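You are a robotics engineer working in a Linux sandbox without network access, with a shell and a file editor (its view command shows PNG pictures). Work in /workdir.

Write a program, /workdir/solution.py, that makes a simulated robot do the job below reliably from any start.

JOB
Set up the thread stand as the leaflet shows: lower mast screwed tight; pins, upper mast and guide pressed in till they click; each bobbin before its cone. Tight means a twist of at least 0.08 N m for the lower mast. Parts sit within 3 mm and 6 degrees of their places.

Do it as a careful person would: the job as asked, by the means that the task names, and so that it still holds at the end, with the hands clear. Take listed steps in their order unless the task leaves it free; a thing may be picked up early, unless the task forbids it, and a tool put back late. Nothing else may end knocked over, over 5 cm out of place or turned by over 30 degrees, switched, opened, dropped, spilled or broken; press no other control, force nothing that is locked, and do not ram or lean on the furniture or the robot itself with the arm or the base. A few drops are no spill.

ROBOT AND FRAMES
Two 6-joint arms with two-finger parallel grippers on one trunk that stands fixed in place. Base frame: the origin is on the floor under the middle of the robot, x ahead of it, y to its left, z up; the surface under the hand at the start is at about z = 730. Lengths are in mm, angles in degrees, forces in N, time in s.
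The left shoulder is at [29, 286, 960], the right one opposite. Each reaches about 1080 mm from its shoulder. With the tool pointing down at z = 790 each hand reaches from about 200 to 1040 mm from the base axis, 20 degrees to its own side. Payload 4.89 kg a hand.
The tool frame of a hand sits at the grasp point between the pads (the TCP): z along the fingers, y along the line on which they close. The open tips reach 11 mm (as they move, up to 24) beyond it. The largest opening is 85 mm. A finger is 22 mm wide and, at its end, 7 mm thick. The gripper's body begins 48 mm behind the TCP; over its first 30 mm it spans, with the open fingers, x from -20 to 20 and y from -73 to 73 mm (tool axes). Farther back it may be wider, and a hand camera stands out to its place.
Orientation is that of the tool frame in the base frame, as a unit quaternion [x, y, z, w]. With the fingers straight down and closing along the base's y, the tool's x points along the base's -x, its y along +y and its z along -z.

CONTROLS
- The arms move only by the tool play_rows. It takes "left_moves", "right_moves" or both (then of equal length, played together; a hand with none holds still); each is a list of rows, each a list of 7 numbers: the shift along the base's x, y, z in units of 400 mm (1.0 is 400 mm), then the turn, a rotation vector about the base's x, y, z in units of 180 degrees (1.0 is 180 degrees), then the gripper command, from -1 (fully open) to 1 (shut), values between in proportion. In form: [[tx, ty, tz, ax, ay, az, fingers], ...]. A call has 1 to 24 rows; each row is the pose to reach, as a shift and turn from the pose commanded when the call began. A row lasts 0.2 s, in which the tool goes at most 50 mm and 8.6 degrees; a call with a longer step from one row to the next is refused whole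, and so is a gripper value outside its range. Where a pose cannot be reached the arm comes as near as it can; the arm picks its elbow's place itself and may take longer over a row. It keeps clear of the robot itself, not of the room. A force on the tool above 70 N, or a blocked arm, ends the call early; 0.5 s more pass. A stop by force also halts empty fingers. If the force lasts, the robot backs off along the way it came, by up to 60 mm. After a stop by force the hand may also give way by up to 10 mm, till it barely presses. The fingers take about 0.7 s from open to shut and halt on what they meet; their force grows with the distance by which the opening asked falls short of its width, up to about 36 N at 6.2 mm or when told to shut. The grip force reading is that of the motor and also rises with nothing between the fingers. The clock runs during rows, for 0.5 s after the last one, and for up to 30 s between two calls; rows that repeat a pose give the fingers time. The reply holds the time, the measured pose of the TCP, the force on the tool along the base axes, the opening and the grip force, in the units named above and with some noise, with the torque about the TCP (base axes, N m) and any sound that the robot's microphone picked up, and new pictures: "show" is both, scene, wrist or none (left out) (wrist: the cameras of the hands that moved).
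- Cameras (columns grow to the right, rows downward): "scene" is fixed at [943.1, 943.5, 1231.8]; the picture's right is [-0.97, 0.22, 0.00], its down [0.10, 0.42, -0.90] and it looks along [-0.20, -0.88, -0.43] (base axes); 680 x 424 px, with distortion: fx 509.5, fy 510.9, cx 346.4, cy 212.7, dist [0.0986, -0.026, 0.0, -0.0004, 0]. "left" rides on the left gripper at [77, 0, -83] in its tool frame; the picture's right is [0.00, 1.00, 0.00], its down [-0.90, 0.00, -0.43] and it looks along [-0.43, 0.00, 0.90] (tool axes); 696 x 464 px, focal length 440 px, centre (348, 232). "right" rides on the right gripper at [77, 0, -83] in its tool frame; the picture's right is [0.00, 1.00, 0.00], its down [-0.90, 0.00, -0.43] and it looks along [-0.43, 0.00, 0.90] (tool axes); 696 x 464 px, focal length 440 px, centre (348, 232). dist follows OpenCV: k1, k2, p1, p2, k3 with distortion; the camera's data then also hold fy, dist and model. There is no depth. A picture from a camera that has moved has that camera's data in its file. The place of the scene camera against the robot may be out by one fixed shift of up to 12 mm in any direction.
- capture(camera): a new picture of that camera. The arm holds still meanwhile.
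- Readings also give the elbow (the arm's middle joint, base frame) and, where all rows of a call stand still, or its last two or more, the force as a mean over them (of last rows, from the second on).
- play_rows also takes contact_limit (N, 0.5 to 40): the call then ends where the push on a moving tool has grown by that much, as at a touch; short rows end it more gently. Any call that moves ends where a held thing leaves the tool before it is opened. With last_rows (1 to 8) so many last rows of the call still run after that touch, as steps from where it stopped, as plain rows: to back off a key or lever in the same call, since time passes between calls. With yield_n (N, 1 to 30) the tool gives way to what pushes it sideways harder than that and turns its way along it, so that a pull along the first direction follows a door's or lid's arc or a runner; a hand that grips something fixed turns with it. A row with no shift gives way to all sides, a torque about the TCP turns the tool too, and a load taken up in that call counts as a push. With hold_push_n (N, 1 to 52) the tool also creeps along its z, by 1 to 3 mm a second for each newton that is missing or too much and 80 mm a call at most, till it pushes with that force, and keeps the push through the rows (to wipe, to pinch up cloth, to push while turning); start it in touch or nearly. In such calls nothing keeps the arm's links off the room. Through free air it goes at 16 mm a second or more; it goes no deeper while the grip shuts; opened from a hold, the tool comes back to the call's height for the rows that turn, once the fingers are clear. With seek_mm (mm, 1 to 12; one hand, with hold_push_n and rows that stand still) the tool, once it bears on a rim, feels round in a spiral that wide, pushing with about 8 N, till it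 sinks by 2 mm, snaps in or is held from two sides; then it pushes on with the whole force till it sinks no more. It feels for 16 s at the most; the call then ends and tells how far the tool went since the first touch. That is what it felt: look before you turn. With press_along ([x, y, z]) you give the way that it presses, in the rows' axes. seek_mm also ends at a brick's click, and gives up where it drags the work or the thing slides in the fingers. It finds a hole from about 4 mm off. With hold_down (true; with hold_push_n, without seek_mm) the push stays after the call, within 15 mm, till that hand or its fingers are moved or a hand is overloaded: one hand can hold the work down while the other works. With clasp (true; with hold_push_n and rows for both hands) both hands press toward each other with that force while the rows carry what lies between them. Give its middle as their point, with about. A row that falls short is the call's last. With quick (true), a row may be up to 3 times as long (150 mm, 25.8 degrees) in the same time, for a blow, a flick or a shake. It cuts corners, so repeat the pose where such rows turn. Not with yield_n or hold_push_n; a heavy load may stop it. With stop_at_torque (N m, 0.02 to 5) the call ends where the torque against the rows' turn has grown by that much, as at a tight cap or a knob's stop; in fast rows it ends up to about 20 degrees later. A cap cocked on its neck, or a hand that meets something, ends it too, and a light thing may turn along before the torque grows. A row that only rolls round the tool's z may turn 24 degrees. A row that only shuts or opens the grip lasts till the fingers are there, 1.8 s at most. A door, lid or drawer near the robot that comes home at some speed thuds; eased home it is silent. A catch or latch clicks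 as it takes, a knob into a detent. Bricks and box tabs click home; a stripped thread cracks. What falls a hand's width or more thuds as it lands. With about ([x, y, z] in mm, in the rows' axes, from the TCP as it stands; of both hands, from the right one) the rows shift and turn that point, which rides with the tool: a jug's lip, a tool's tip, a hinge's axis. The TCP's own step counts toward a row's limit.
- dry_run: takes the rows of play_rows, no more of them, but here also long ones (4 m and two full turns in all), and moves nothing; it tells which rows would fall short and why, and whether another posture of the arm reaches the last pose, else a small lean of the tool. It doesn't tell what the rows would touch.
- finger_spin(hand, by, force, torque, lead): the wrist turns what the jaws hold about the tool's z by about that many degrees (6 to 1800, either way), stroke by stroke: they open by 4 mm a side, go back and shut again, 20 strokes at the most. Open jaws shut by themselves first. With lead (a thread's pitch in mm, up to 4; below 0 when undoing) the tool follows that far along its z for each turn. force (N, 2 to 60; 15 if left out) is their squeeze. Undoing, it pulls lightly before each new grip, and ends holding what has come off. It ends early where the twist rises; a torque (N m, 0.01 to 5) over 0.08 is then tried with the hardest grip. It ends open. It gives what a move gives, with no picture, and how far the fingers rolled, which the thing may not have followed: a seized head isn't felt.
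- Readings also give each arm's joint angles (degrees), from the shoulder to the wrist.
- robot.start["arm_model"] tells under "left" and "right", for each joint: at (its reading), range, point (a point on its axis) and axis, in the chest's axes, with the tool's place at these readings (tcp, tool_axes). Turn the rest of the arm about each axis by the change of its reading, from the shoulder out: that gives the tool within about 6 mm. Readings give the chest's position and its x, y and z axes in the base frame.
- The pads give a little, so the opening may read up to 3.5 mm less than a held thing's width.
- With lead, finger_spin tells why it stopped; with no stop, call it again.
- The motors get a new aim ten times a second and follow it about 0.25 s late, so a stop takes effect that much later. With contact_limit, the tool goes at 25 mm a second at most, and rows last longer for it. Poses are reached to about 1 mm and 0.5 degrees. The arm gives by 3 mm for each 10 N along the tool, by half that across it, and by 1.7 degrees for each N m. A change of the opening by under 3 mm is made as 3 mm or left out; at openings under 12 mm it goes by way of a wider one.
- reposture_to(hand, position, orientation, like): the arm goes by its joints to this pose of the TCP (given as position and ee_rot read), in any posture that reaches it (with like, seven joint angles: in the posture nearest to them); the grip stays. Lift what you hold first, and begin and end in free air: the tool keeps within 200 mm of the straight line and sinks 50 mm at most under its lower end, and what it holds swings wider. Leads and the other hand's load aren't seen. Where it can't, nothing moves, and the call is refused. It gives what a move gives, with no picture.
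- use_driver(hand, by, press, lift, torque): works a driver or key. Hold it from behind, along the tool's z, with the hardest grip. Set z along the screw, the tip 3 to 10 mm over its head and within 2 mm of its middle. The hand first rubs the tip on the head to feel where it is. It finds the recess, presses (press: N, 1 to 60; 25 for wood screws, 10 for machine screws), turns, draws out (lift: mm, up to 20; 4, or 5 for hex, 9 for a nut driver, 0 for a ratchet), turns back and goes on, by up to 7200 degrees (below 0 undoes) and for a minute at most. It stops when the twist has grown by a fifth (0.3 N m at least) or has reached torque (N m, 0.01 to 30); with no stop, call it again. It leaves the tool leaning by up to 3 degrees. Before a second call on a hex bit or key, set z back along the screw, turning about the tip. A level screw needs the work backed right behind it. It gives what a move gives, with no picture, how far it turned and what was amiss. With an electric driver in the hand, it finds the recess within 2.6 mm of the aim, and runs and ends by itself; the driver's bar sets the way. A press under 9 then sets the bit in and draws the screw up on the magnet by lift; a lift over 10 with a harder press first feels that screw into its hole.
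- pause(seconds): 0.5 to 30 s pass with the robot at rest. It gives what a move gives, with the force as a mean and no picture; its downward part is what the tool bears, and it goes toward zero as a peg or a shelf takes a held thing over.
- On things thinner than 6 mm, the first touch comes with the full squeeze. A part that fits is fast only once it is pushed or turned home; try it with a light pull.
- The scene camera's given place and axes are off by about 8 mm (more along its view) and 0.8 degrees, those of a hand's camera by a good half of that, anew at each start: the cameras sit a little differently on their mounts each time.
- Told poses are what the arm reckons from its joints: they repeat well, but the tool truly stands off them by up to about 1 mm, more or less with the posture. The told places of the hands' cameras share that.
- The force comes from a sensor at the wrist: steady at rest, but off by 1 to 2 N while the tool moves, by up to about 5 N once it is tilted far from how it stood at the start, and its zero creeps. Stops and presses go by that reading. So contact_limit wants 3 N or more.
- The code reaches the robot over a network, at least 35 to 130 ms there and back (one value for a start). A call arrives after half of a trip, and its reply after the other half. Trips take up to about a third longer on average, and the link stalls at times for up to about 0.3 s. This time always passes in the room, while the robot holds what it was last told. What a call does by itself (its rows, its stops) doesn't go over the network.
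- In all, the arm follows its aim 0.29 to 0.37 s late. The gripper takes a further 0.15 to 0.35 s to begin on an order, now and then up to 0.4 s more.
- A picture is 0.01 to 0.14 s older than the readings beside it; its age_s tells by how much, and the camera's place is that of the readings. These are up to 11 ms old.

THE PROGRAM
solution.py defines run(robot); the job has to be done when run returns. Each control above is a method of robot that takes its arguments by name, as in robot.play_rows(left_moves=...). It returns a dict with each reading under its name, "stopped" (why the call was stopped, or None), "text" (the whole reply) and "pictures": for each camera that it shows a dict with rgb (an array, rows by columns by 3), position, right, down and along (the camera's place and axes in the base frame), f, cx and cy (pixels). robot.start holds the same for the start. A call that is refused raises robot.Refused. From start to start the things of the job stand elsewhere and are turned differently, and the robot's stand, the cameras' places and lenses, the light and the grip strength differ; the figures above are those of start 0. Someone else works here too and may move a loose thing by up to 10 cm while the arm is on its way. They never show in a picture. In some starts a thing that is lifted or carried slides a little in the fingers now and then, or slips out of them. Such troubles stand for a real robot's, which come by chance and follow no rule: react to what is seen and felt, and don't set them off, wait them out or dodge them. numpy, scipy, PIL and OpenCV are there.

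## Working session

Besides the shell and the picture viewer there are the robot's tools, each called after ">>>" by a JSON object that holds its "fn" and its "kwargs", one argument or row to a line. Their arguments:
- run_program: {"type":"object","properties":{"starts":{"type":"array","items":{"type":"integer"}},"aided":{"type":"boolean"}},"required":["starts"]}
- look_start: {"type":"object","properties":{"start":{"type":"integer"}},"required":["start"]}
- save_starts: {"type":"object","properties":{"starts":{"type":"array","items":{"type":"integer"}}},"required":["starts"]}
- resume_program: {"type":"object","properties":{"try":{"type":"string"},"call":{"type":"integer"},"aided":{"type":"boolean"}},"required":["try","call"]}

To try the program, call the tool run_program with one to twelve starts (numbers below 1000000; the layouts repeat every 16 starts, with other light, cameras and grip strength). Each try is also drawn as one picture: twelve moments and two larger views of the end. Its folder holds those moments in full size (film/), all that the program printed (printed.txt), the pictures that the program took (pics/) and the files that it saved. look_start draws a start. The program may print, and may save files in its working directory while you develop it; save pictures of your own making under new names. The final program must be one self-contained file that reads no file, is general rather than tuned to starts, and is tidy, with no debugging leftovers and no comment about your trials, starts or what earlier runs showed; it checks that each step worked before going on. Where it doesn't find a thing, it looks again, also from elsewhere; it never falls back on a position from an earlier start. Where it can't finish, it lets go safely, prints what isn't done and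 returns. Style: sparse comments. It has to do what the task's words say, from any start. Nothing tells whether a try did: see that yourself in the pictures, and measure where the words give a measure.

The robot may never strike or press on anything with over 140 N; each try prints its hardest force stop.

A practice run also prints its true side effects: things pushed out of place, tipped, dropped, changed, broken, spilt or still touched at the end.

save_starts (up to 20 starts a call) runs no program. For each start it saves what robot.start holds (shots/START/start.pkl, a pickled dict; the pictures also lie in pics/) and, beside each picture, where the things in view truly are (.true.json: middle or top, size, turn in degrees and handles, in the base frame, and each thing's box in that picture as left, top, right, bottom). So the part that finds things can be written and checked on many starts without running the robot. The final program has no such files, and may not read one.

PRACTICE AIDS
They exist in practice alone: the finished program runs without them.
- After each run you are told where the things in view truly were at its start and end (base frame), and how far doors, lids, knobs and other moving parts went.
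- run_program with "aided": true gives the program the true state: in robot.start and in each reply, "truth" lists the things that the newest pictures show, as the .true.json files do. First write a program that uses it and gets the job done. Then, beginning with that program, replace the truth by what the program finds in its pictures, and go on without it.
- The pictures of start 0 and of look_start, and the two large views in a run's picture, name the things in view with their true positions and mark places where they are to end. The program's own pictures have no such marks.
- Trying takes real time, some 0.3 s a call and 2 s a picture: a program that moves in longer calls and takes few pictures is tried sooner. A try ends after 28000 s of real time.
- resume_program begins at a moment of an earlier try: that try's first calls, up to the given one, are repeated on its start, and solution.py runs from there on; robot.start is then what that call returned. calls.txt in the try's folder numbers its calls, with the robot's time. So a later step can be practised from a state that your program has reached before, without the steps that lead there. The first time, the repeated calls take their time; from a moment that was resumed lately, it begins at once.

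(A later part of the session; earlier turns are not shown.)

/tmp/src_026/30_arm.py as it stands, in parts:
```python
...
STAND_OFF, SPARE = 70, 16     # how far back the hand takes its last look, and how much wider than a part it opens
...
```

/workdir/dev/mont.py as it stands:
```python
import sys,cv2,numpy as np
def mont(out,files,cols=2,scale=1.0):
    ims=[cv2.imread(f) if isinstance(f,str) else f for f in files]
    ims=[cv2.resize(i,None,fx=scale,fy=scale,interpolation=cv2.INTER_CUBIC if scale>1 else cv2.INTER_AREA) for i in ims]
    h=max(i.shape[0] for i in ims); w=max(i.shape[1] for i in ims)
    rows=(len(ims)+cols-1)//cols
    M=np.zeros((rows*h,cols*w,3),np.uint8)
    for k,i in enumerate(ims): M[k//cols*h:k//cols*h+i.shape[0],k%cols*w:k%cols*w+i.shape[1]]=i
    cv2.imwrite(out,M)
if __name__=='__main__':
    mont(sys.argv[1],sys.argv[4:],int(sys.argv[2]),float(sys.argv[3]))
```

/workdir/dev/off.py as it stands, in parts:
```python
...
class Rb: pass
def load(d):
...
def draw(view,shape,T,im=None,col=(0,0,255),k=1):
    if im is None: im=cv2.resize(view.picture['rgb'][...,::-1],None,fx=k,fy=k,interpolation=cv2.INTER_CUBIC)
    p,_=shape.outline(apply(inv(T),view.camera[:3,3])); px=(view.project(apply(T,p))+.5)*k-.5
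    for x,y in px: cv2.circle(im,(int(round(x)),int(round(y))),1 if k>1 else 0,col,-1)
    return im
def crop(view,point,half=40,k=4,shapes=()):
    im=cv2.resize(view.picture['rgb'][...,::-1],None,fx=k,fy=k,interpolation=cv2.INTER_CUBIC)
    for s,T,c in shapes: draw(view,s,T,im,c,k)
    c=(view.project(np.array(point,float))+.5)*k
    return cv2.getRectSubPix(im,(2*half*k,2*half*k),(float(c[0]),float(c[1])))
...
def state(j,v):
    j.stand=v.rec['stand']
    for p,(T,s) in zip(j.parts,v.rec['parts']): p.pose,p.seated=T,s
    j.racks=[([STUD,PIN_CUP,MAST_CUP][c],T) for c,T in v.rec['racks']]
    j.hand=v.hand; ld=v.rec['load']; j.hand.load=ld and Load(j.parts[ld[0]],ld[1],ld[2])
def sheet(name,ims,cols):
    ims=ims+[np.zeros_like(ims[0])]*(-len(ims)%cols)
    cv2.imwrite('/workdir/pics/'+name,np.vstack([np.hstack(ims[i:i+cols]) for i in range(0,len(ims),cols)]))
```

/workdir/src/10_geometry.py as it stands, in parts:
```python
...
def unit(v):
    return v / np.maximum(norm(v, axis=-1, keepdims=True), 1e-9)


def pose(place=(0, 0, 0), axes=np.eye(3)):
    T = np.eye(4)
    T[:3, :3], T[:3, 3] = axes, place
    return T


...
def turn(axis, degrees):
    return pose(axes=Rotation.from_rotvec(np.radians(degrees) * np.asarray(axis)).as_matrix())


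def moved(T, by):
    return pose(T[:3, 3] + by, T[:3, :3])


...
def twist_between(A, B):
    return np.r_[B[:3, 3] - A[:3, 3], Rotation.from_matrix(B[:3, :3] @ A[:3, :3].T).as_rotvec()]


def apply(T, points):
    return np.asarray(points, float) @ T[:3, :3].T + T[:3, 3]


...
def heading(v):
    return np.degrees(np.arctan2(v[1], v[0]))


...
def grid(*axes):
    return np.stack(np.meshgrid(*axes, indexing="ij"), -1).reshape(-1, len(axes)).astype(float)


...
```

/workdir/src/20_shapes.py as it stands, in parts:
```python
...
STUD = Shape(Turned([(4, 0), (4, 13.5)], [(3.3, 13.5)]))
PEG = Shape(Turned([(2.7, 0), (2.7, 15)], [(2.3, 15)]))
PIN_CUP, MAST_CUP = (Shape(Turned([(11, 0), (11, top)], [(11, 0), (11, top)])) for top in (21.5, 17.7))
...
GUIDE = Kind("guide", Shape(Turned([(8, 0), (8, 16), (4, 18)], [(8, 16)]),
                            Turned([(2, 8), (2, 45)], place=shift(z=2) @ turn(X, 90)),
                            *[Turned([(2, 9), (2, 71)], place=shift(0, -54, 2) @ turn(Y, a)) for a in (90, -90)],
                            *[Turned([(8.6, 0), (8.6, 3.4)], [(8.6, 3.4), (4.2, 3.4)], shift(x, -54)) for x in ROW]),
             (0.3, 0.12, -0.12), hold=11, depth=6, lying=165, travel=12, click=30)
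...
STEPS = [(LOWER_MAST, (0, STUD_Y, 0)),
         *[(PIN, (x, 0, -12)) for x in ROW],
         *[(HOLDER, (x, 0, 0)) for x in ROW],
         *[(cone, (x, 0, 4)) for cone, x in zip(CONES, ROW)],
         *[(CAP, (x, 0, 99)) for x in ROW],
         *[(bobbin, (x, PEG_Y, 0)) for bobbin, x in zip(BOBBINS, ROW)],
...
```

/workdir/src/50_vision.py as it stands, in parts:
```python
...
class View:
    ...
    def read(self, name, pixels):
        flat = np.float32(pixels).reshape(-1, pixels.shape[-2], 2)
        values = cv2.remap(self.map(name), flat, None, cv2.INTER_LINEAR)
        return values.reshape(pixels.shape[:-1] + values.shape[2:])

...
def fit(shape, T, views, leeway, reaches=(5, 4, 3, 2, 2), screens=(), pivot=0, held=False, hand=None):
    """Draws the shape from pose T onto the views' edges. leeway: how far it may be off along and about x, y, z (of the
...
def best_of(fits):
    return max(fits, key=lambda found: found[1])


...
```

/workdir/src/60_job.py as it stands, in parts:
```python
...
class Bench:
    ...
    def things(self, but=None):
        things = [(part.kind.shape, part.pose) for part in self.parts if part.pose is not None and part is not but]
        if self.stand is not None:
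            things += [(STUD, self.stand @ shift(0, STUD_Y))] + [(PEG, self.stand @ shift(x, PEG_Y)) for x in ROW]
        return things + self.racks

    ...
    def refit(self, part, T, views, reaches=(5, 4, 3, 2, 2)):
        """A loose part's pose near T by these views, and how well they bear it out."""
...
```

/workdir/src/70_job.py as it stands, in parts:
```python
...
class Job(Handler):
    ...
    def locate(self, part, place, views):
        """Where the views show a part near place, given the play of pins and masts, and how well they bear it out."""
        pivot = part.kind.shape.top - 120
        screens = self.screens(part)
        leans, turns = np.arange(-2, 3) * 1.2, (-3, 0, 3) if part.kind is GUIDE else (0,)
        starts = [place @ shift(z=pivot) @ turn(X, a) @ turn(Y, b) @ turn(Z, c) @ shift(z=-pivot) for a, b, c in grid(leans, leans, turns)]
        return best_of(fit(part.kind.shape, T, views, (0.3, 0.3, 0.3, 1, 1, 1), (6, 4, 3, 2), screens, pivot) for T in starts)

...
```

```bash
cd /workdir; cat dev/off.py; cat dev/cases.py; python3 dev/sum.py runs/028*| cut -c1-260 | grep -v "nowhere"; df -h /workdir | tail -1
```

```text
import sys,glob,pickle,json,os,time
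sys.path.insert(0,'/workdir/dev')
from mont import mont
exec(compile(''.join(open(f).read() for f in sorted(glob.glob('/workdir/src/*.py'))),'sol','exec'))
np.set_printoptions(precision=2,suppress=True,linewidth=170)
class Rb: pass
def load(d):
    r=pickle.load(open(d+'/rec.pkl','rb')); rb=Rb(); rb.start=r['start']; j=Job(rb); j.mat=r['mat']; j.stand=r['stand']; H={h.side:h for h in j.hands}
    for h in j.hands: h.mount=r['mounts'][h.side]
    V=[]
    for v in r['views']:
        H[v['side']].opening=v['opening']; w=View(v['picture'],H[v['side']]); w.rec=v; V.append(w)
    last=[o for n,k,o in r['log'] if 'left_position' in o][-1]
    for h in j.hands: h.note(last)
    return j,V,r
def desc(T,side='left'):
    s,ro,*_=posture(side,T[None]); return f"{T[:3,3].round()} yaw {heading(-T[:3,0]):.0f} tilt {np.degrees(np.arcsin(-T[2,0])):.0f} strain {s[0]:.2f} roll {ro[0]:.0f}"
def draw(view,shape,T,im=None,col=(0,0,255),k=1):
    if im is None: im=cv2.resize(view.picture['rgb'][...,::-1],None,fx=k,fy=k,interpolation=cv2.INTER_CUBIC)
    p,_=shape.outline(apply(inv(T),view.camera[:3,3])); px=(view.project(apply(T,p))+.5)*k-.5
    for x,y in px: cv2.circle(im,(int(round(x)),int(round(y))),1 if k>1 else 0,col,-1)
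    return im
def crop(view,point,half=40,k=4,shapes=()):
    im=cv2.resize(view.picture['rgb'][...,::-1],None,fx=k,fy=k,interpolation=cv2.INTER_CUBIC)
    for s,T,c in shapes: draw(view,s,T,im,c,k)
    c=(view.project(np.array(point,float))+.5)*k
    return cv2.getRectSubPix(im,(2*half*k,2*half*k),(float(c[0]),float(c[1])))
def recal(j,V):
    h=V[0].hand
    j.stand,_=fit(BASE_GILDING,j.stand,V,(10,10,5,.05,.05,2),(4,3,2,2),hand=h)
    j.mat=j.stand@shift(0,25,-16)
def truth(start):
    d='/workdir/shots/%d/pics/'%(start%16); seen={}
    for c in ('scene','left','right'):
        for t in json.load(open(d+'000_%s.true.json'%c))['things']: seen[(t['name'],*t['centre'])]=t
    return list(seen.values())
RECS=[d for d in sorted(glob.glob('/workdir/runs/010*'))+sorted(glob.glob('/workdir/runs/008*')) if '47' not in d]
def num(d): return int(d.split('start')[-1])
def ladder(v,T,r,zs,point,half=39,k=8,rings=()):
    im=cv2.resize(v.picture['rgb'][...,::-1],None,fx=k,fy=k,interpolation=cv2.INTER_CUBIC)
    eye=apply(inv(T),v.camera[:3,3]); near=unit(eye*[1,1,0])
    for z in zs:
        x,y=(v.project(apply(T,z*Z+r*near))+.5)*k-.5
        cv2.circle(im,(int(x),int(y)),2,(0,0,255),-1); cv2.putText(im,str(z),(int(x)+8,int(y)+4),0,.4,(0,255,0),1)
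    for rr,z in rings:
        for x,y in (v.project(apply(T,z*Z+rr*SPINS[:,:3,0]))+.5)*k-.5: cv2.circle(im,(int(x),int(y)),1,(255,255,0),-1)
    c=(v.project(np.array(point,float))+.5)*k
    return cv2.getRectSubPix(im,(2*half*k,2*half*k),(float(c[0]),float(c[1])))
def state(j,v):
    j.stand=v.rec['stand']
    for p,(T,s) in zip(j.parts,v.rec['parts']): p.pose,p.seated=T,s
    j.racks=[([STUD,PIN_CUP,MAST_CUP][c],T) for c,T in v.rec['racks']]
    j.hand=v.hand; ld=v.rec['load']; j.hand.load=ld and Load(j.parts[ld[0]],ld[1],ld[2])
def sheet(name,ims,cols):
    ims=ims+[np.zeros_like(ims[0])]*(-len(ims)%cols)
    cv2.imwrite('/workdir/pics/'+name,np.vstack([np.hstack(ims[i:i+cols]) for i in range(0,len(ims),cols)]))
"""close / held / seat views of each kind from whole runs"""
exec(open('/workdir/dev/sets.py').read().replace("SETS={s['name']:s for s in pickle.load(open('/workdir/dev/sets.pkl','rb'))}","SETS={}"))
def cases(idx,runs=('026_start69','026_start72','026_start66','026_start64','026_start74','021_start29','021_start31')):
    out=[]
    for d in runs:
        j,V,r=load('runs/'+d)
        for n in idx:
            gv=[v for v in V if v.rec['load'] and v.rec['load'][0]==n]
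            if not gv: continue
            p=j.parts[n]; v=V[V.index(gv[0])-1]; state(j,v)
            if p.pose is not None:
                T,s=j.refit(p,p.pose,[v],(10,8,6,4,3,2))
                if s>.55 and T[2,2]>.995: out.append(('close',v,T,j.screens(p),False))
            v=gv[-1]; state(j,v); out.append(('held',v,v.tool@j.hand.load.inside,j.things(),True))
            v=V[V.index(v)+1]; state(j,v)
            if p.pose is not None:
                T,s=j.locate(p,p.pose,[v])
                if s>.55: out.append(('seat',v,T,j.screens(p),False))
        for v in V: v.rec={k:x for k,x in v.rec.items() if k!='picture'}
    return out
def tune(C,mk,p,steps,hold,its=2):
    def score(p):
        S=mk(p); o={}
        for n,v,T,sc,held in C: o.setdefault(n,[]).append(fit(S,T,[v],(1,1,.2,.1,.1,1) if n=='close' else (.6,.5,.6,.4,.6,.4) if held else (1,1,.3,.7,.7,1),(3,2,2),sc,hold,held=held)[1])
        return round(float(np.mean([np.mean(x) for x in o.values()])),3),{k:(round(float(np.mean(x)),2),round(float(np.min(x)),2)) for k,x in o.items()}
    p=np.array(p,float); best=score(p); print(p,best,flush=True)
    for it in range(its):
        for i,st in enumerate(steps):
            for sg in (1,-1) if st else ():
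                while True:
                    q=p.copy(); q[i]+=sg*st; s=score(q) if q[i]>=0 else (0,)
                    if s[0]>best[0]+.001: p,best=q,s
                    else: break
        print(p,best,flush=True)
    return p
== runs/028_start109
  close .74 .83 .83 .86 .. .9;  hand .38 .38 .67 .79 .. .85;  stand .95 .96 .97 .97 .. .98;  lean .83 .87 .89 .9 .. .91;  seat .75 .76 .76 .79 .. .87;
  leans 0 .4 .3 1.8 .1 1.8 1.6 1 2.2 .8  seats 1.1 .4 1 .6 1.1 .9 .6 .7 .7 .5 .6 1.3 .3 .8 .5 .9 .9 .7
  sunk 8.0 | 4.0 | 5.9 | 6.5 | 8.4 | 8.3 | 9.2 | 7.2 | 7.6 | 7.4 | 8.1 | 8.4 | 8.0 | 0.2 7.9 | 7.9 | 1.6 7.5 | 7.9 | 7.5
  left 4.4 8 .3 6.1 -.1 5.5 -.7 2.3 .6 .3 -.3 .9 .9 .4 1.1 .6 .9 1.3 .3 .1 11.1 -1.6 4.5 -2.2
  tilt l10 l30 l30 l40 l30 l-30 l30 r-75 r10 r0 r40 r10 r0 r0 r10 l10 l10 l10 l10  grip ['42', '43'] t ['865']
    calib left 14 0.93 [725.1  52.6 753.9] -135.02
    [v25 c79] hand 0.67 0.85 [0.4 0.1 1.4] -0.0 SLID
    plan red cone right cost 0 tilt -75 tip 66.9calib right 8 0.93 [725.3  51.4 753.4] -134.73
    [v64 c229] hand 0.38 0.82 [-0.8 -0.4  3.2] 1.5 SLID
    [v96 c366] hand 0.38 0.69 [0.8 0.7 1.2] 1.7 SLID
    real 1277 s, cpu 99 s
== runs/028_start89
  close .68 .76 .79 .8 .. .83;  hand .39 .58 .68 .71 .. .81;  stand .91 .95 .96 .97 .. .99;  lean .76 .79 .8 .81 .. .84;  seat .71 .72 .73 .74 .. .81;
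  leans .3 .1 .9 .4 3.3 2.7 .3 1.7 2.7 .8  seats .5 .9 .4 .7 .6 1.8 .5 .8 .8 .1 1.2 1.1 1.2 1 .8 .4 1.2 .9 .9
  sunk 8.1 | 5.8 | 6.3 | 5.9 | 8.4 | 7.9 | 8.2 | 8.0 | 7.8 | 7.9 | 7.8 | 7.6 | 8.1 | 8.1 | 1.8 7.8 | 7.9 | 7.7 | 9.1
  left 3.8 6.2 -.3 5.7 -.3 6.1 -.5 .5 3.3 .6 .8 .5 .2 .2 .2 -.1 -.5 -.1 -.4 11.3 -.1 2.9 -.6
  tilt l10 l30 l30 l40 l30 l30 l30 l0 l0 l10 l0 l0 l0 l20 l20 l10 l10 l10  grip ['42', '43'] t ['790']
    calib left 14 0.95 [743.9  86.5 754.8] -133.71
    real 1321 s, cpu 101 s
== runs/028_start91
  close .73 .81 .82 .87 .. .89;  hand .66 .73 .75 .78 .. .83;  stand 0 .73 .8 .85 .. .94;  lean .78 .81 .83 .85 .. .88;  seat .74 .77 .81 .83 .. .85;
  leans 1.1 1.4 1.1 2.9 2.5 2.7 1.5 2.6 2 .8  seats .4 1 1 1.4 .6 .6 1.3 .5 .4 .9 1.2 .6 1.1 .1 .3 .3 .8 .5
  sunk 8.0 | 5.4 | 6.0 | 5.9 | 7.9 | 7.8 | 7.4 | 7.7 | 8.0 | 7.9 | 7.4 | 8.0 | 8.2 | 7.6 | 2.2 1.8 7.6 | 8.2 | 8.0 | 7.9
  left 4 6.6 -.1 6 -.1 6.1 -.1 .4 .1 .7 1 .9 .9 0 .5 1 .2 .3 .2 11 -.7 4.1 -6.1
  tilt l0 l0 l0 l0 l30 l20 l30 l0 l0 l0 l0 l10 l20 l10 l10 l0 l0 l0  grip ['43', '44'] t ['820']
    calib left 14 0.96 [424.9 549.8 754.4] -90.04
    real 1243 s, cpu 91 s
== runs/028_start92
  close .76 .77 .77 .79 .. .87;  hand .33 .74 .77 .77 .. .83;  stand .87 .91 .95 .96 .. .99;  lean .74 .8 .86 .89 .. .89;  seat .72 .75 .78 .8 .. .84;
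  leans 1.2 2.3 1.2 2.5 .6 .3 2.6 .9 .4 .2  seats .3 1.3 2.6 1.4 .4 .8 .7 .8 .5 1 1.1 1.9 .5 1.1 .6 .5 .5 .3
  sunk 7.7 | 5.9 | 5.3 | 5.7 | 7.6 | 7.4 | 8.3 | 7.9 | 8.8 | 8.0 | 7.9 | 8.3 | 8.3 | 7.9 | 1.0 8.1 | 8.5 | 8.3 | 8.2
  left 4 6.1 -4.2 6.7 -2.4 6.3 -4.3 .8 .7 .6 .4 .7 .4 .9 .6 .4 .3 .5 .3 10.7 -6.5 3.8 -.7
  tilt l0 l0 l0 l0 l30 l30 l30 l0 l0 l0 l10 l0 l-10 l10 l10 l0 l0 l0  grip ['32', '33', '34'] t ['838']
    calib left 14 0.93 [461.4 518.6 754.4] -89.72
    [v45 c168] hand 0.33 0.91 [ 0.2 -0.1 20.8] -0.3 SLID
    real 1317 s, cpu 109 s
== runs/028_start94
  close .46 .5 .53 .53 .. .83;  hand .32 .49 .62 .73 .. .81;  stand .76 .78 .88 .88 .. .96;  lean .66 .78 .8 .82 .. .85;  seat .68 .69 .75 .76 .. .81;
  leans 1.7 .6 1.9 1.7 3.2 2.2 .4 1.3 2.1 .9  seats .9 2.9 1.1 1.9 .4 .6 .7 .8 1.2 1.4 .5 1.5 1.2 .1 .9 .5 1.2
  sunk 8.6 | 1.6 6.0 | 6.2 | 6.0 | 8.0 | 7.7 | 7.9 | 8.1 | 7.5 | 7.9 | 8.7 | 8.6 | 8.1 | 7.9 | 7.6 | 0.8 0.7 0.8 0.0 -0.5 -0.9 0.0 6.8 | 8.2 | -2.0 -1.8 -1.8 -1.7 -0.5 -1.8 7.7
  left 3.6 6 -.5 5.8 -.3 6 -0 .7 .9 1.1 .3 8.4 .6 .9 .2 -.1 .6 -0 .9 .5 11.3 .7
  tilt l0 l0 l0 l0 l30 l20 l30 l10 l0 l0 l0 l0 l10 l10 l10 l0 l0 l0 l0 l10 l0  grip ['40', '41'] t ['881']
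    calib left 14 0.97 [425.  550.6 754.4] -90.03
     [v48 c180] [v49 c182] hand 0.79 0.79 [ 0.1 -0.4  0.4] -0.3   stand 0.98 [-0.1  0.1 -0. ]  lean 0.66 [ 0.6  3.1 -0. ]  sunk 7.5 [-0.2  0. ]  left 8.4 [0.5, 0.1, 0.6]cream cone: it sticks 8 mm above its seat
    [v50 c191] hand 0.32 0.85 [-0.1 -0.   7.4] -0.0 SLID
     [v72 c282] [v73 c284] [v74 c286]  spot teal bobbin 0.77 [ -9. 106.   6.] 0
    [v85 c343] hand 0.49 0.81 [ 0.8 -0.3  9. ] -0.3 SLID
    plan guide left cost 0 tilt 0 tip 5.0 [v87 c364] close 0.53 [0.2 0.1 0.4] 0.0guide: it is not where it was
     [v88 c366] [v89 c368] [v90 c370] [v91 c372] [v92 c374] [v93 c376] [v94 c378] [v95 c380] [v96 c382] [v97 c384] [v98 c386]  spot guide 0.67 [ 303. -114.    6.] 0
    plan guide left cost 0 tilt 0 tip 5.0 [v99 c388] close 0.53 [-2.9  3.5  0. ] 0.0guide: it is not where it was
    1 c392] [v102 c394] [v103 c396] [v104 c398] [v105 c400] [v106 c402] [v107 c404] [v108 c406] [v109 c408] [v110 c410] [v111 c412] [v112 c414] [v113 c416] [v114 c418] [v115 c420] [v116 c422] [v117 c424] [v118 c426]  spot guide 0.59 [ 303. -157.    5.] 0
    plan guide left cost 0 tilt 10 tip 5.1 [v119 c428] close 0.46 [-2.8  3.8  0.1] 0.0guide: it is not where it was
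    1 c433] [v122 c435] [v123 c437] [v124 c439] [v125 c441] [v126 c443] [v127 c445] [v128 c447] [v129 c449] [v130 c451] [v131 c453] [v132 c455] [v133 c457] [v134 c459] [v135 c461] [v136 c463] [v137 c465] [v138 c467]  spot guide 0.58 [ 303. -114.    6.] 0
    plan guide left cost 0 tilt 0 tip 5.0 [v139 c469] close 0.50 [-0.1 -0.2 -0. ] 0.0guide: it is not where it was
    Stopped: the guide could not be fitted. Not done: guide
    real 2224 s, cpu 555 s
== runs/028_start95
  close .61 .74 .77 .77 .. .8;  hand .68 .7 .7 .71 .. .78;  stand .9 .91 .92 .92 .. .97;  lean .73 .74 .75 .76 .. .8;  seat .6 .68 .69 .7 .. .75;
  leans 2.3 .6 .4 1.2 2.2 2.6 1 1.6 1.8 .9  seats .2 2.9 .7 .7 .3 .6 .9 .5 .5 .2 1 .8 1.4 .5 .4 .2 .9 1.2
  sunk 8.1 | 5.8 | 5.9 | 5.9 | 8.2 | 8.2 | 7.8 | 7.4 | 7.7 | 7.7 | 7.8 | 7.6 | 7.4 | 7.8 | 0.9 0.4 1.0 -0.3 0.8 -0.7 -0.2 0.9 -0.5 -0.8 -0.8 -0.6 -0.6 -0.5 0.3 0.4 | 8.4 | 7.6 | 7.8 | 8.0
  left 3.9 6.2 -3.1 6.1 -1.2 6.1 -4 .7 .6 1.1 0 1 .7 -.1 .8 .4 .2 .5 .2 11.2 -3.9 4 -2.2
  tilt l0 l0 l0 l0 l30 l20 l30 l0 l0 l0 l0 l10 l10 l10 l10 l0 l0 l0  grip ['44', '45', '46'] t ['898']
    calib left 14 0.95 [424.9 549.9 754.7] -90.09
      spot pin 0.68 [-303.  113.   70.] 0
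     [v14 c32] [v15 c34] [v16 c36] [v17 c38] [v18 c40] [v19 c42] [v20 c44] [v21 c46]  spot cream cone 0.67 [-359.  145.   59.] 0
    k -0.2 [-0.   1.3]  sunk 0.9 [-1.2 -0.5]  sunk -0.5 [ 1.9 -0.5]  sunk -0.8 [-1.6  2.2]  sunk -0.8 [ 0.5 -2.4]  sunk -0.6 [1.9 0.6]  sunk -0.6 [-2.9  0.2]  sunk -0.5 [ 2.1 -2.1]  sunk 0.3 [-0.4  1.2]  sunk 0.4 [-0.9 -1.1]cream bobbin: it doesn't go in
    real 1350 s, cpu 129 s
/dev/vda        252G  6.4G   75G   8% /
```

```bash
cd /workdir; cat > /tmp/g1.py <<'EOF'
exec(open('/workdir/dev/off.py').read())
ims=[]
for d,idx in (('028_start94',87),('028_start95',92)):
    j,V,r=load('runs/'+d); v=V[idx]; state(j,v); p=j.parts[-1]
    T,s=j.refit(p,p.pose,[v],(10,8,6,4,3,2)); print(s)
    a=cv2.resize(v.picture['rgb'][...,::-1],None,fx=2,fy=2,interpolation=cv2.INTER_CUBIC)
    b=draw(v,GUIDE.shape,T,a.copy(),k=2)
    ims+=[a[:600,200:1200],b[:600,200:1200]]
sheet('a.png',ims,2)
EOF
python3 /tmp/g1.py
```

```text
0.5296122451016547
0.5977526860202238
```

View /workdir/pics/a.png

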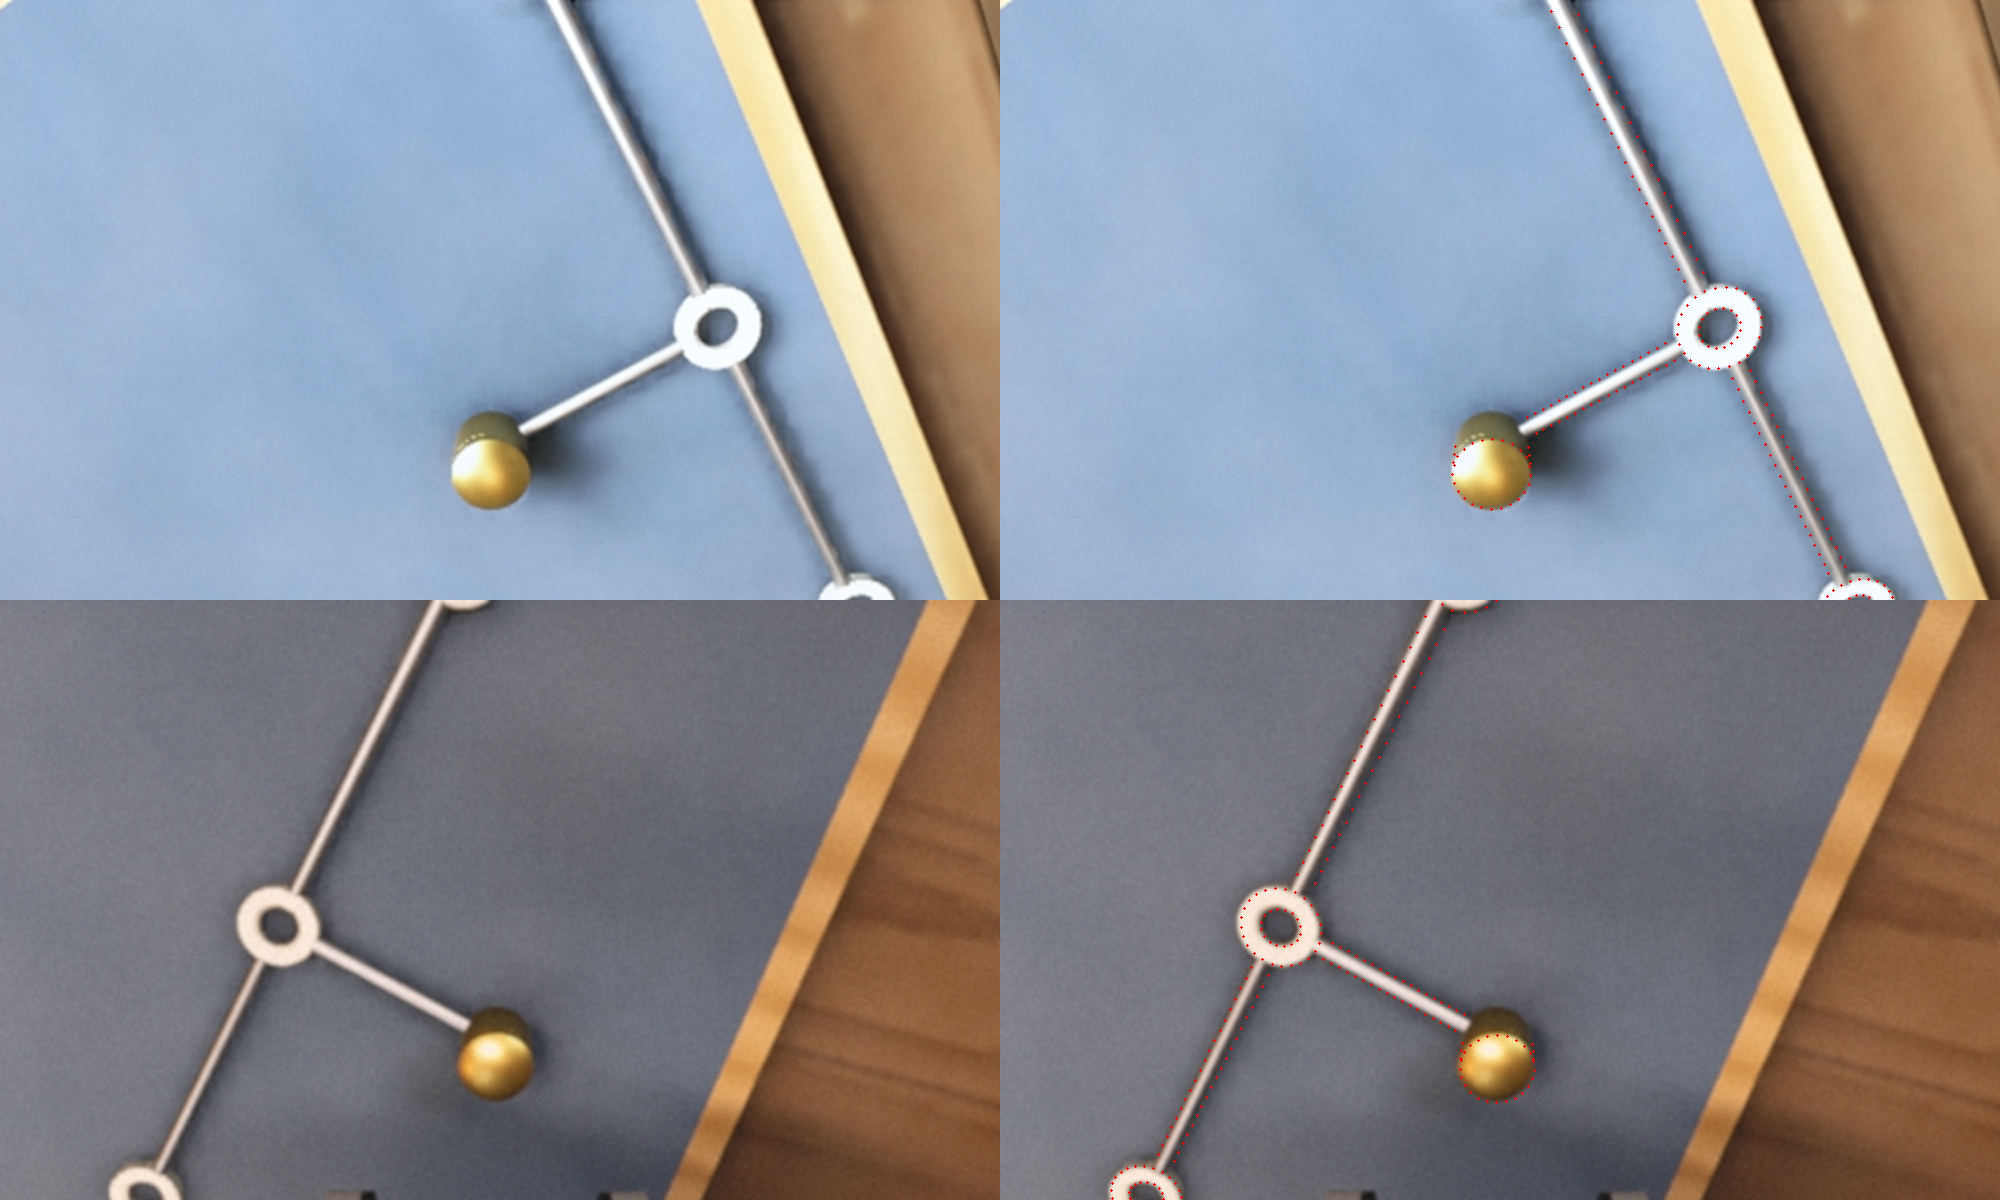

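```bash
cd /workdir; cat > /tmp/g2.py <<'EOF'
exec(open('/workdir/dev/off.py').read())
ims=[]
for d,idx in (('028_start89',83),('028_start109',94)):
    j,V,r=load('runs/'+d)
    for i in (idx,idx+1,idx+2):
        v=V[i]; state(j,v); p=j.parts[-1]
        T=p.pose if p.pose is not None else v.tool@j.hand.load.inside
        ims.append(draw(v,GUIDE.shape,T))
sheet('a.png',ims,3)
EOF
python3 /tmp/g2.py; grep -h "thread guide" runs/02[678]*/*.txt | head -3; ls runs/028_start89
```

```text
calls.txt
film
film.png
pics
printed.txt
rec.pkl
solution.py
```

View /workdir/pics/a.png

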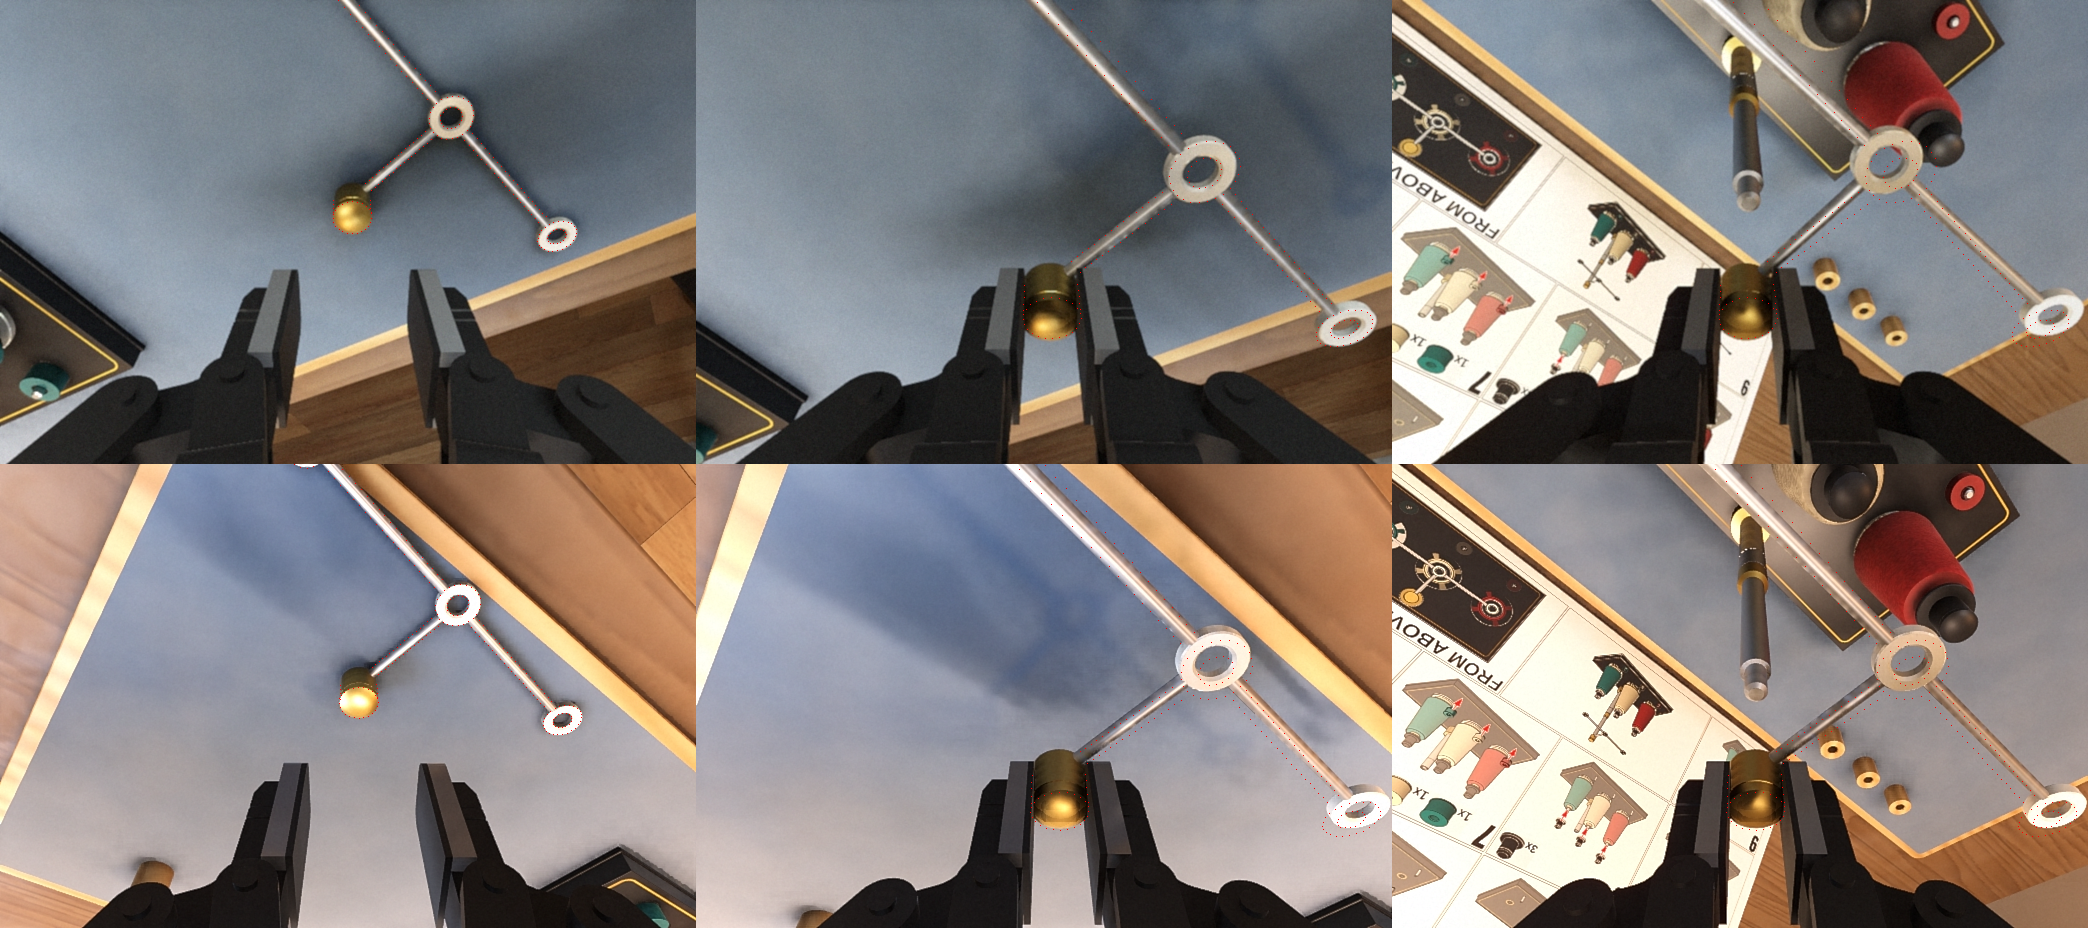

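```bash
cd /workdir; cat > dev/mkcases.py <<'EOF'
"""extracts close / held / seat views of whole runs into dev/cases/<run>.pkl (light)"""
exec(open('/workdir/dev/off.py').read())
import re
os.makedirs('/workdir/dev/cases',exist_ok=True)
for d in sys.argv[1:]:
    t=open(d+'/printed.txt').read(); r=pickle.load(open(d+'/rec.pkl','rb'))
    idx=[('close',int(a),n,float(s)) for n,a,s in re.findall(r'plan ([a-z ]+?) (?:left|right) cost[^\[]*\[v(\d+) c\d+\](?:  GONE[^\n]*\n)* close (\S+)',t)]
    idx+=[('hand',int(a),None,float(s)) for a,s in re.findall(r'\[v(\d+) c\d+\](?:  GONE[^\n]*\n)* hand \S+ (\S+)',t)]
    idx+=[('seat',int(a),None,float(s)) for a,s in re.findall(r'\[v(\d+) c\d+\](?:  GONE[^\n]*\n)* seat (\S+)',t)]
    pickle.dump(idx,open('/workdir/dev/cases/%s.pkl'%os.path.basename(d),'wb')); print(d,len(idx))
EOF
python3 dev/mkcases.py runs/028* runs/027* runs/026_start{64,66,69,72,74}
cat > /tmp/n1.py <<'EOF'
exec(open('/workdir/dev/off.py').read())
out=[]
for f in sorted(glob.glob('dev/cases/*.pkl'))[int(sys.argv[1])::2]:
    name=os.path.basename(f)[:-4]; j,V,r=load('runs/'+name)
    for what,i,kn,s in pickle.load(open(f,'rb')):
        if what!='close': continue
        v=V[i]; state(j,v); tcp=apply(v.tool,[0,0,STAND_OFF])
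        ps=[p for p in j.parts if p.kind.name==kn and p.pose is not None and not p.seated]
        if not ps: continue
        p=min(ps,key=lambda p:norm(apply(p.pose,p.kind.hold*Z)-tcp))
        def look(T0):
            for nudges in ([0],[-6,0,6]):
                T,s=best_of(j.refit(p,moved(T0,by),[v],(10,8,6,4,3,2)) for by in grid(nudges,nudges,[0]))
                if s>.7: break
            return s
        a=look(p.pose); P=p.pose; nul=[]
        for by in (65*unit(v.tool[:3,1]*[1,1,0]),-65*unit(v.tool[:3,1]*[1,1,0])):
            nul.append(look(moved(P,by)))
        out.append((name,i,kn,a,nul))
        v.maps={}
pickle.dump(out,open('/tmp/n1_%s.pkl'%sys.argv[1],'wb'))
EOF
(python3 /tmp/n1.py 0 & python3 /tmp/n1.py 1; wait); python3 - <<'EOF'
import pickle,numpy as np
o=pickle.load(open('/tmp/n1_0.pkl','rb'))+pickle.load(open('/tmp/n1_1.pkl','rb'))
for k in dict.fromkeys(x[2] for x in o):
    a=np.sort([x[3] for x in o if x[2]==k]); n=np.sort([y for x in o if x[2]==k for y in x[4]])
    print(k,len(a),'true',a[:6].round(2),np.median(a).round(2),' null',np.median(n).round(2),n[-6:].round(2))
print([(x[0],x[1],x[2],round(x[3],2)) for x in o if x[3]<.68])
EOF
```

```text
runs/028_start109 55
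runs/028_start89 55
runs/028_start91 55
runs/028_start92 54
runs/028_start94 56
runs/028_start95 55
runs/027_start81 56
runs/027_start83 57
runs/027_start84 54
runs/027_start86 55
runs/027_start87 54
runs/027_start93 29
runs/026_start64 54
runs/026_start66 54
runs/026_start69 57
runs/026_start72 61
runs/026_start74 55
lower mast 17 true [0.76 0.77 0.77 0.79 0.79 0.8 ] 0.84  null 0.22 [0.25 0.26 0.26 0.27 0.27 0.28]
pin 51 true [0.74 0.78 0.79 0.79 0.79 0.79] 0.86  null 0.3 [0.47 0.48 0.49 0.49 0.51 0.53]
cone holder 52 true [0.65 0.75 0.77 0.77 0.77 0.78] 0.83  null 0.24 [0.37 0.37 0.37 0.38 0.39 0.42]
red cone 24 true [0.75 0.76 0.77 0.78 0.79 0.8 ] 0.89  null 0.24 [0.32 0.33 0.34 0.37 0.37 0.39]
cream cone 16 true [0.78 0.81 0.81 0.82 0.82 0.83] 0.86  null 0.25 [0.31 0.32 0.32 0.32 0.34 0.37]
teal cone 16 true [0.76 0.76 0.77 0.81 0.82 0.82] 0.87  null 0.23 [0.27 0.28 0.28 0.29 0.3  0.35]
cap 51 true [0.77 0.79 0.79 0.8  0.8  0.8 ] 0.84  null 0.24 [0.41 0.41 0.41 0.45 0.45 0.46]
red bobbin 16 true [0.66 0.84 0.88 0.9  0.91 0.91] 0.92  null 0.31 [0.39 0.4  0.4  0.4  0.44 0.44]
cream bobbin 16 true [0.61 0.67 0.75 0.81 0.83 0.83] 0.84  null 0.18 [0.4  0.4  0.42 0.42 0.44 0.46]
teal bobbin 16 true [0.82 0.83 0.83 0.84 0.86 0.86] 0.9  null 0.29 [0.34 0.35 0.35 0.35 0.36 0.4 ]
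upper mast 16 true [0.76 0.8  0.81 0.83 0.83 0.84] 0.86  null 0.18 [0.23 0.25 0.27 0.27 0.28 0.32]
guide 19 true [0.46 0.5  0.53 0.53 0.57 0.6 ] 0.66  null 0.17 [0.27 0.28 0.28 0.29 0.33 0.34]
[('026_start64', 83, 'guide', np.float64(0.66)), ('026_start74', 88, 'guide', np.float64(0.66)), ('027_start86', 39, 'cone holder', np.float64(0.65)), ('027_start86', 74, 'red bobbin', np.float64(0.66)), ('028_start95', 92, 'guide', np.float64(0.61)), ('026_start72', 91, 'guide', np.float64(0.57)), ('027_start81', 75, 'cream bobbin', np.float64(0.61)), ('027_start81', 87, 'guide', np.float64(0.67)), ('027_start84', 94, 'guide', np.float64(0.6)), ('027_start87', 71, 'cream bobbin', np.float64(0.67)), ('027_start87', 83, 'guide', np.float64(0.6)), ('028_start94', 87, 'guide', np.float64(0.53)), ('028_start94', 99, 'guide', np.float64(0.53)), ('028_start94', 119, 'guide', np.float64(0.46)), ('028_start94', 139, 'guide', np.float64(0.5))]
```

```bash
cd /workdir; cat > /tmp/g3.py <<'EOF'
exec(open('/workdir/dev/off.py').read())
C=[]
for f in sorted(glob.glob('dev/cases/*.pkl')):
    name=os.path.basename(f)[:-4]; j,V,r=load('runs/'+name); p=j.parts[-1]
    for what,i,kn,s in pickle.load(open(f,'rb')):
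        v=V[i]; state(j,v); held=False
        if what=='close' and kn=='guide':
            T,s=best_of(j.refit(p,moved(p.pose,by),[v],(10,8,6,4,3,2)) for by in grid([-6,0,6],[-6,0,6],[0]))
        elif what=='hand' and j.hand.load and j.hand.load.part is p:
            held=True
            T,s=best_of(fit(GUIDE.shape,v.tool@j.hand.load.inside@turn(Z,a),[v],(1,.5,1,1,1,2),(6,4,3,2),j.things(),11,True) for a in range(-6,7,2))
            print(name,i,round(s,2),np.degrees(twist_between(j.hand.load.inside,inv(v.tool)@T)[3:]).round(1),'arm',round(heading(-(inv(v.tool)@T)[:3,1])))
        elif what=='seat' and p.pose is not None and p.pose[2,3]>900: T,s=j.locate(p,p.pose,[v])
        else: continue
        v.maps={}; C.append((what,name,dict(picture=v.picture,opening=v.opening,mount=v.hand.mount),T,[([STUD,PIN_CUP,MAST_CUP,PEG]+[k.shape for k,_ in STEPS]).index(s) for s,_ in j.things(p)],[t for _,t in j.things(p)],held,s))
    del V,r,j
pickle.dump(C,open('/tmp/guide_cases.pkl','wb'))
EOF
python3 /tmp/g3.py
cat > /tmp/gl.py <<'EOF'
exec(open('/workdir/dev/off.py').read())
SH=[STUD,PIN_CUP,MAST_CUP,PEG]+[k.shape for k,_ in STEPS]
C=[]
for what,name,d,T,si,Ts,held,s in pickle.load(open('/tmp/guide_cases.pkl','rb')):
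    h=Rb(); h.opening=d['opening']; h.mount=d['mount']; C.append((what,View(d['picture'],h),T,[(SH[i],t) for i,t in zip(si,Ts)],held,name,s))
EOF
cat > /tmp/g4.py <<'EOF'
exec(open('/tmp/gl.py').read())
ims=[]
for what in ('close','hand','seat'):
    for c in [c for c in C if c[0]==what][1::6][:3]:
        _,v,T,*_=c
        ims+=[crop(v,apply(T,[0,0,9]),40,4,[(GUIDE.shape,T,(0,0,255))]),crop(v,apply(T,[0,-54,2]),40,4,[(GUIDE.shape,T,(0,0,255))])]
sheet('a.png',ims,6)
EOF
python3 /tmp/g4.py
```

```text
026_start64 85 0.79 [ 0.1 -0.1 -0.1] arm 45
026_start66 93 0.8 [-0.4  0.2 -0. ] arm 30
026_start69 87 0.76 [0.1 0.1 0. ] arm 15
026_start72 93 0.78 [ 0.1  0.3 -0.1] arm -30
026_start74 90 0.8 [-0.2  0.2  0. ] arm 45
027_start81 89 0.71 [-0.6 -1.  -1.2] arm 73
027_start81 90 0.78 [-0.1  0.1 -0. ] arm 74
027_start83 85 0.83 [0.  0.1 0.2] arm 30
027_start83 87 0.84 [0.1 0.  0.1] arm 30
027_start83 89 0.83 [ 0.1 -0.   0.1] arm 31
027_start83 91 0.84 [ 0.1 -0.1  0.1] arm 31
027_start84 96 0.7 [-0.6  0.   0.3] arm 61
027_start86 92 0.81 [-1.  -0.2 -0.5] arm 74
027_start87 85 0.89 [0.3 0.2 0.2] arm -75
028_start109 96 0.87 [-0.4  0.1 -2.2] arm 43
028_start89 85 0.81 [-1.2 -1.2 -4.5] arm 40
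028_start91 85 0.81 [-0.1  0.2  0. ] arm 0
028_start91 87 0.78 [ 0.  0. -0.] arm 0
028_start92 85 0.81 [-0.2  0.2 -0.2] arm 60
028_start95 94 0.72 [ 0.4 -0.  -0.2] arm -60
```

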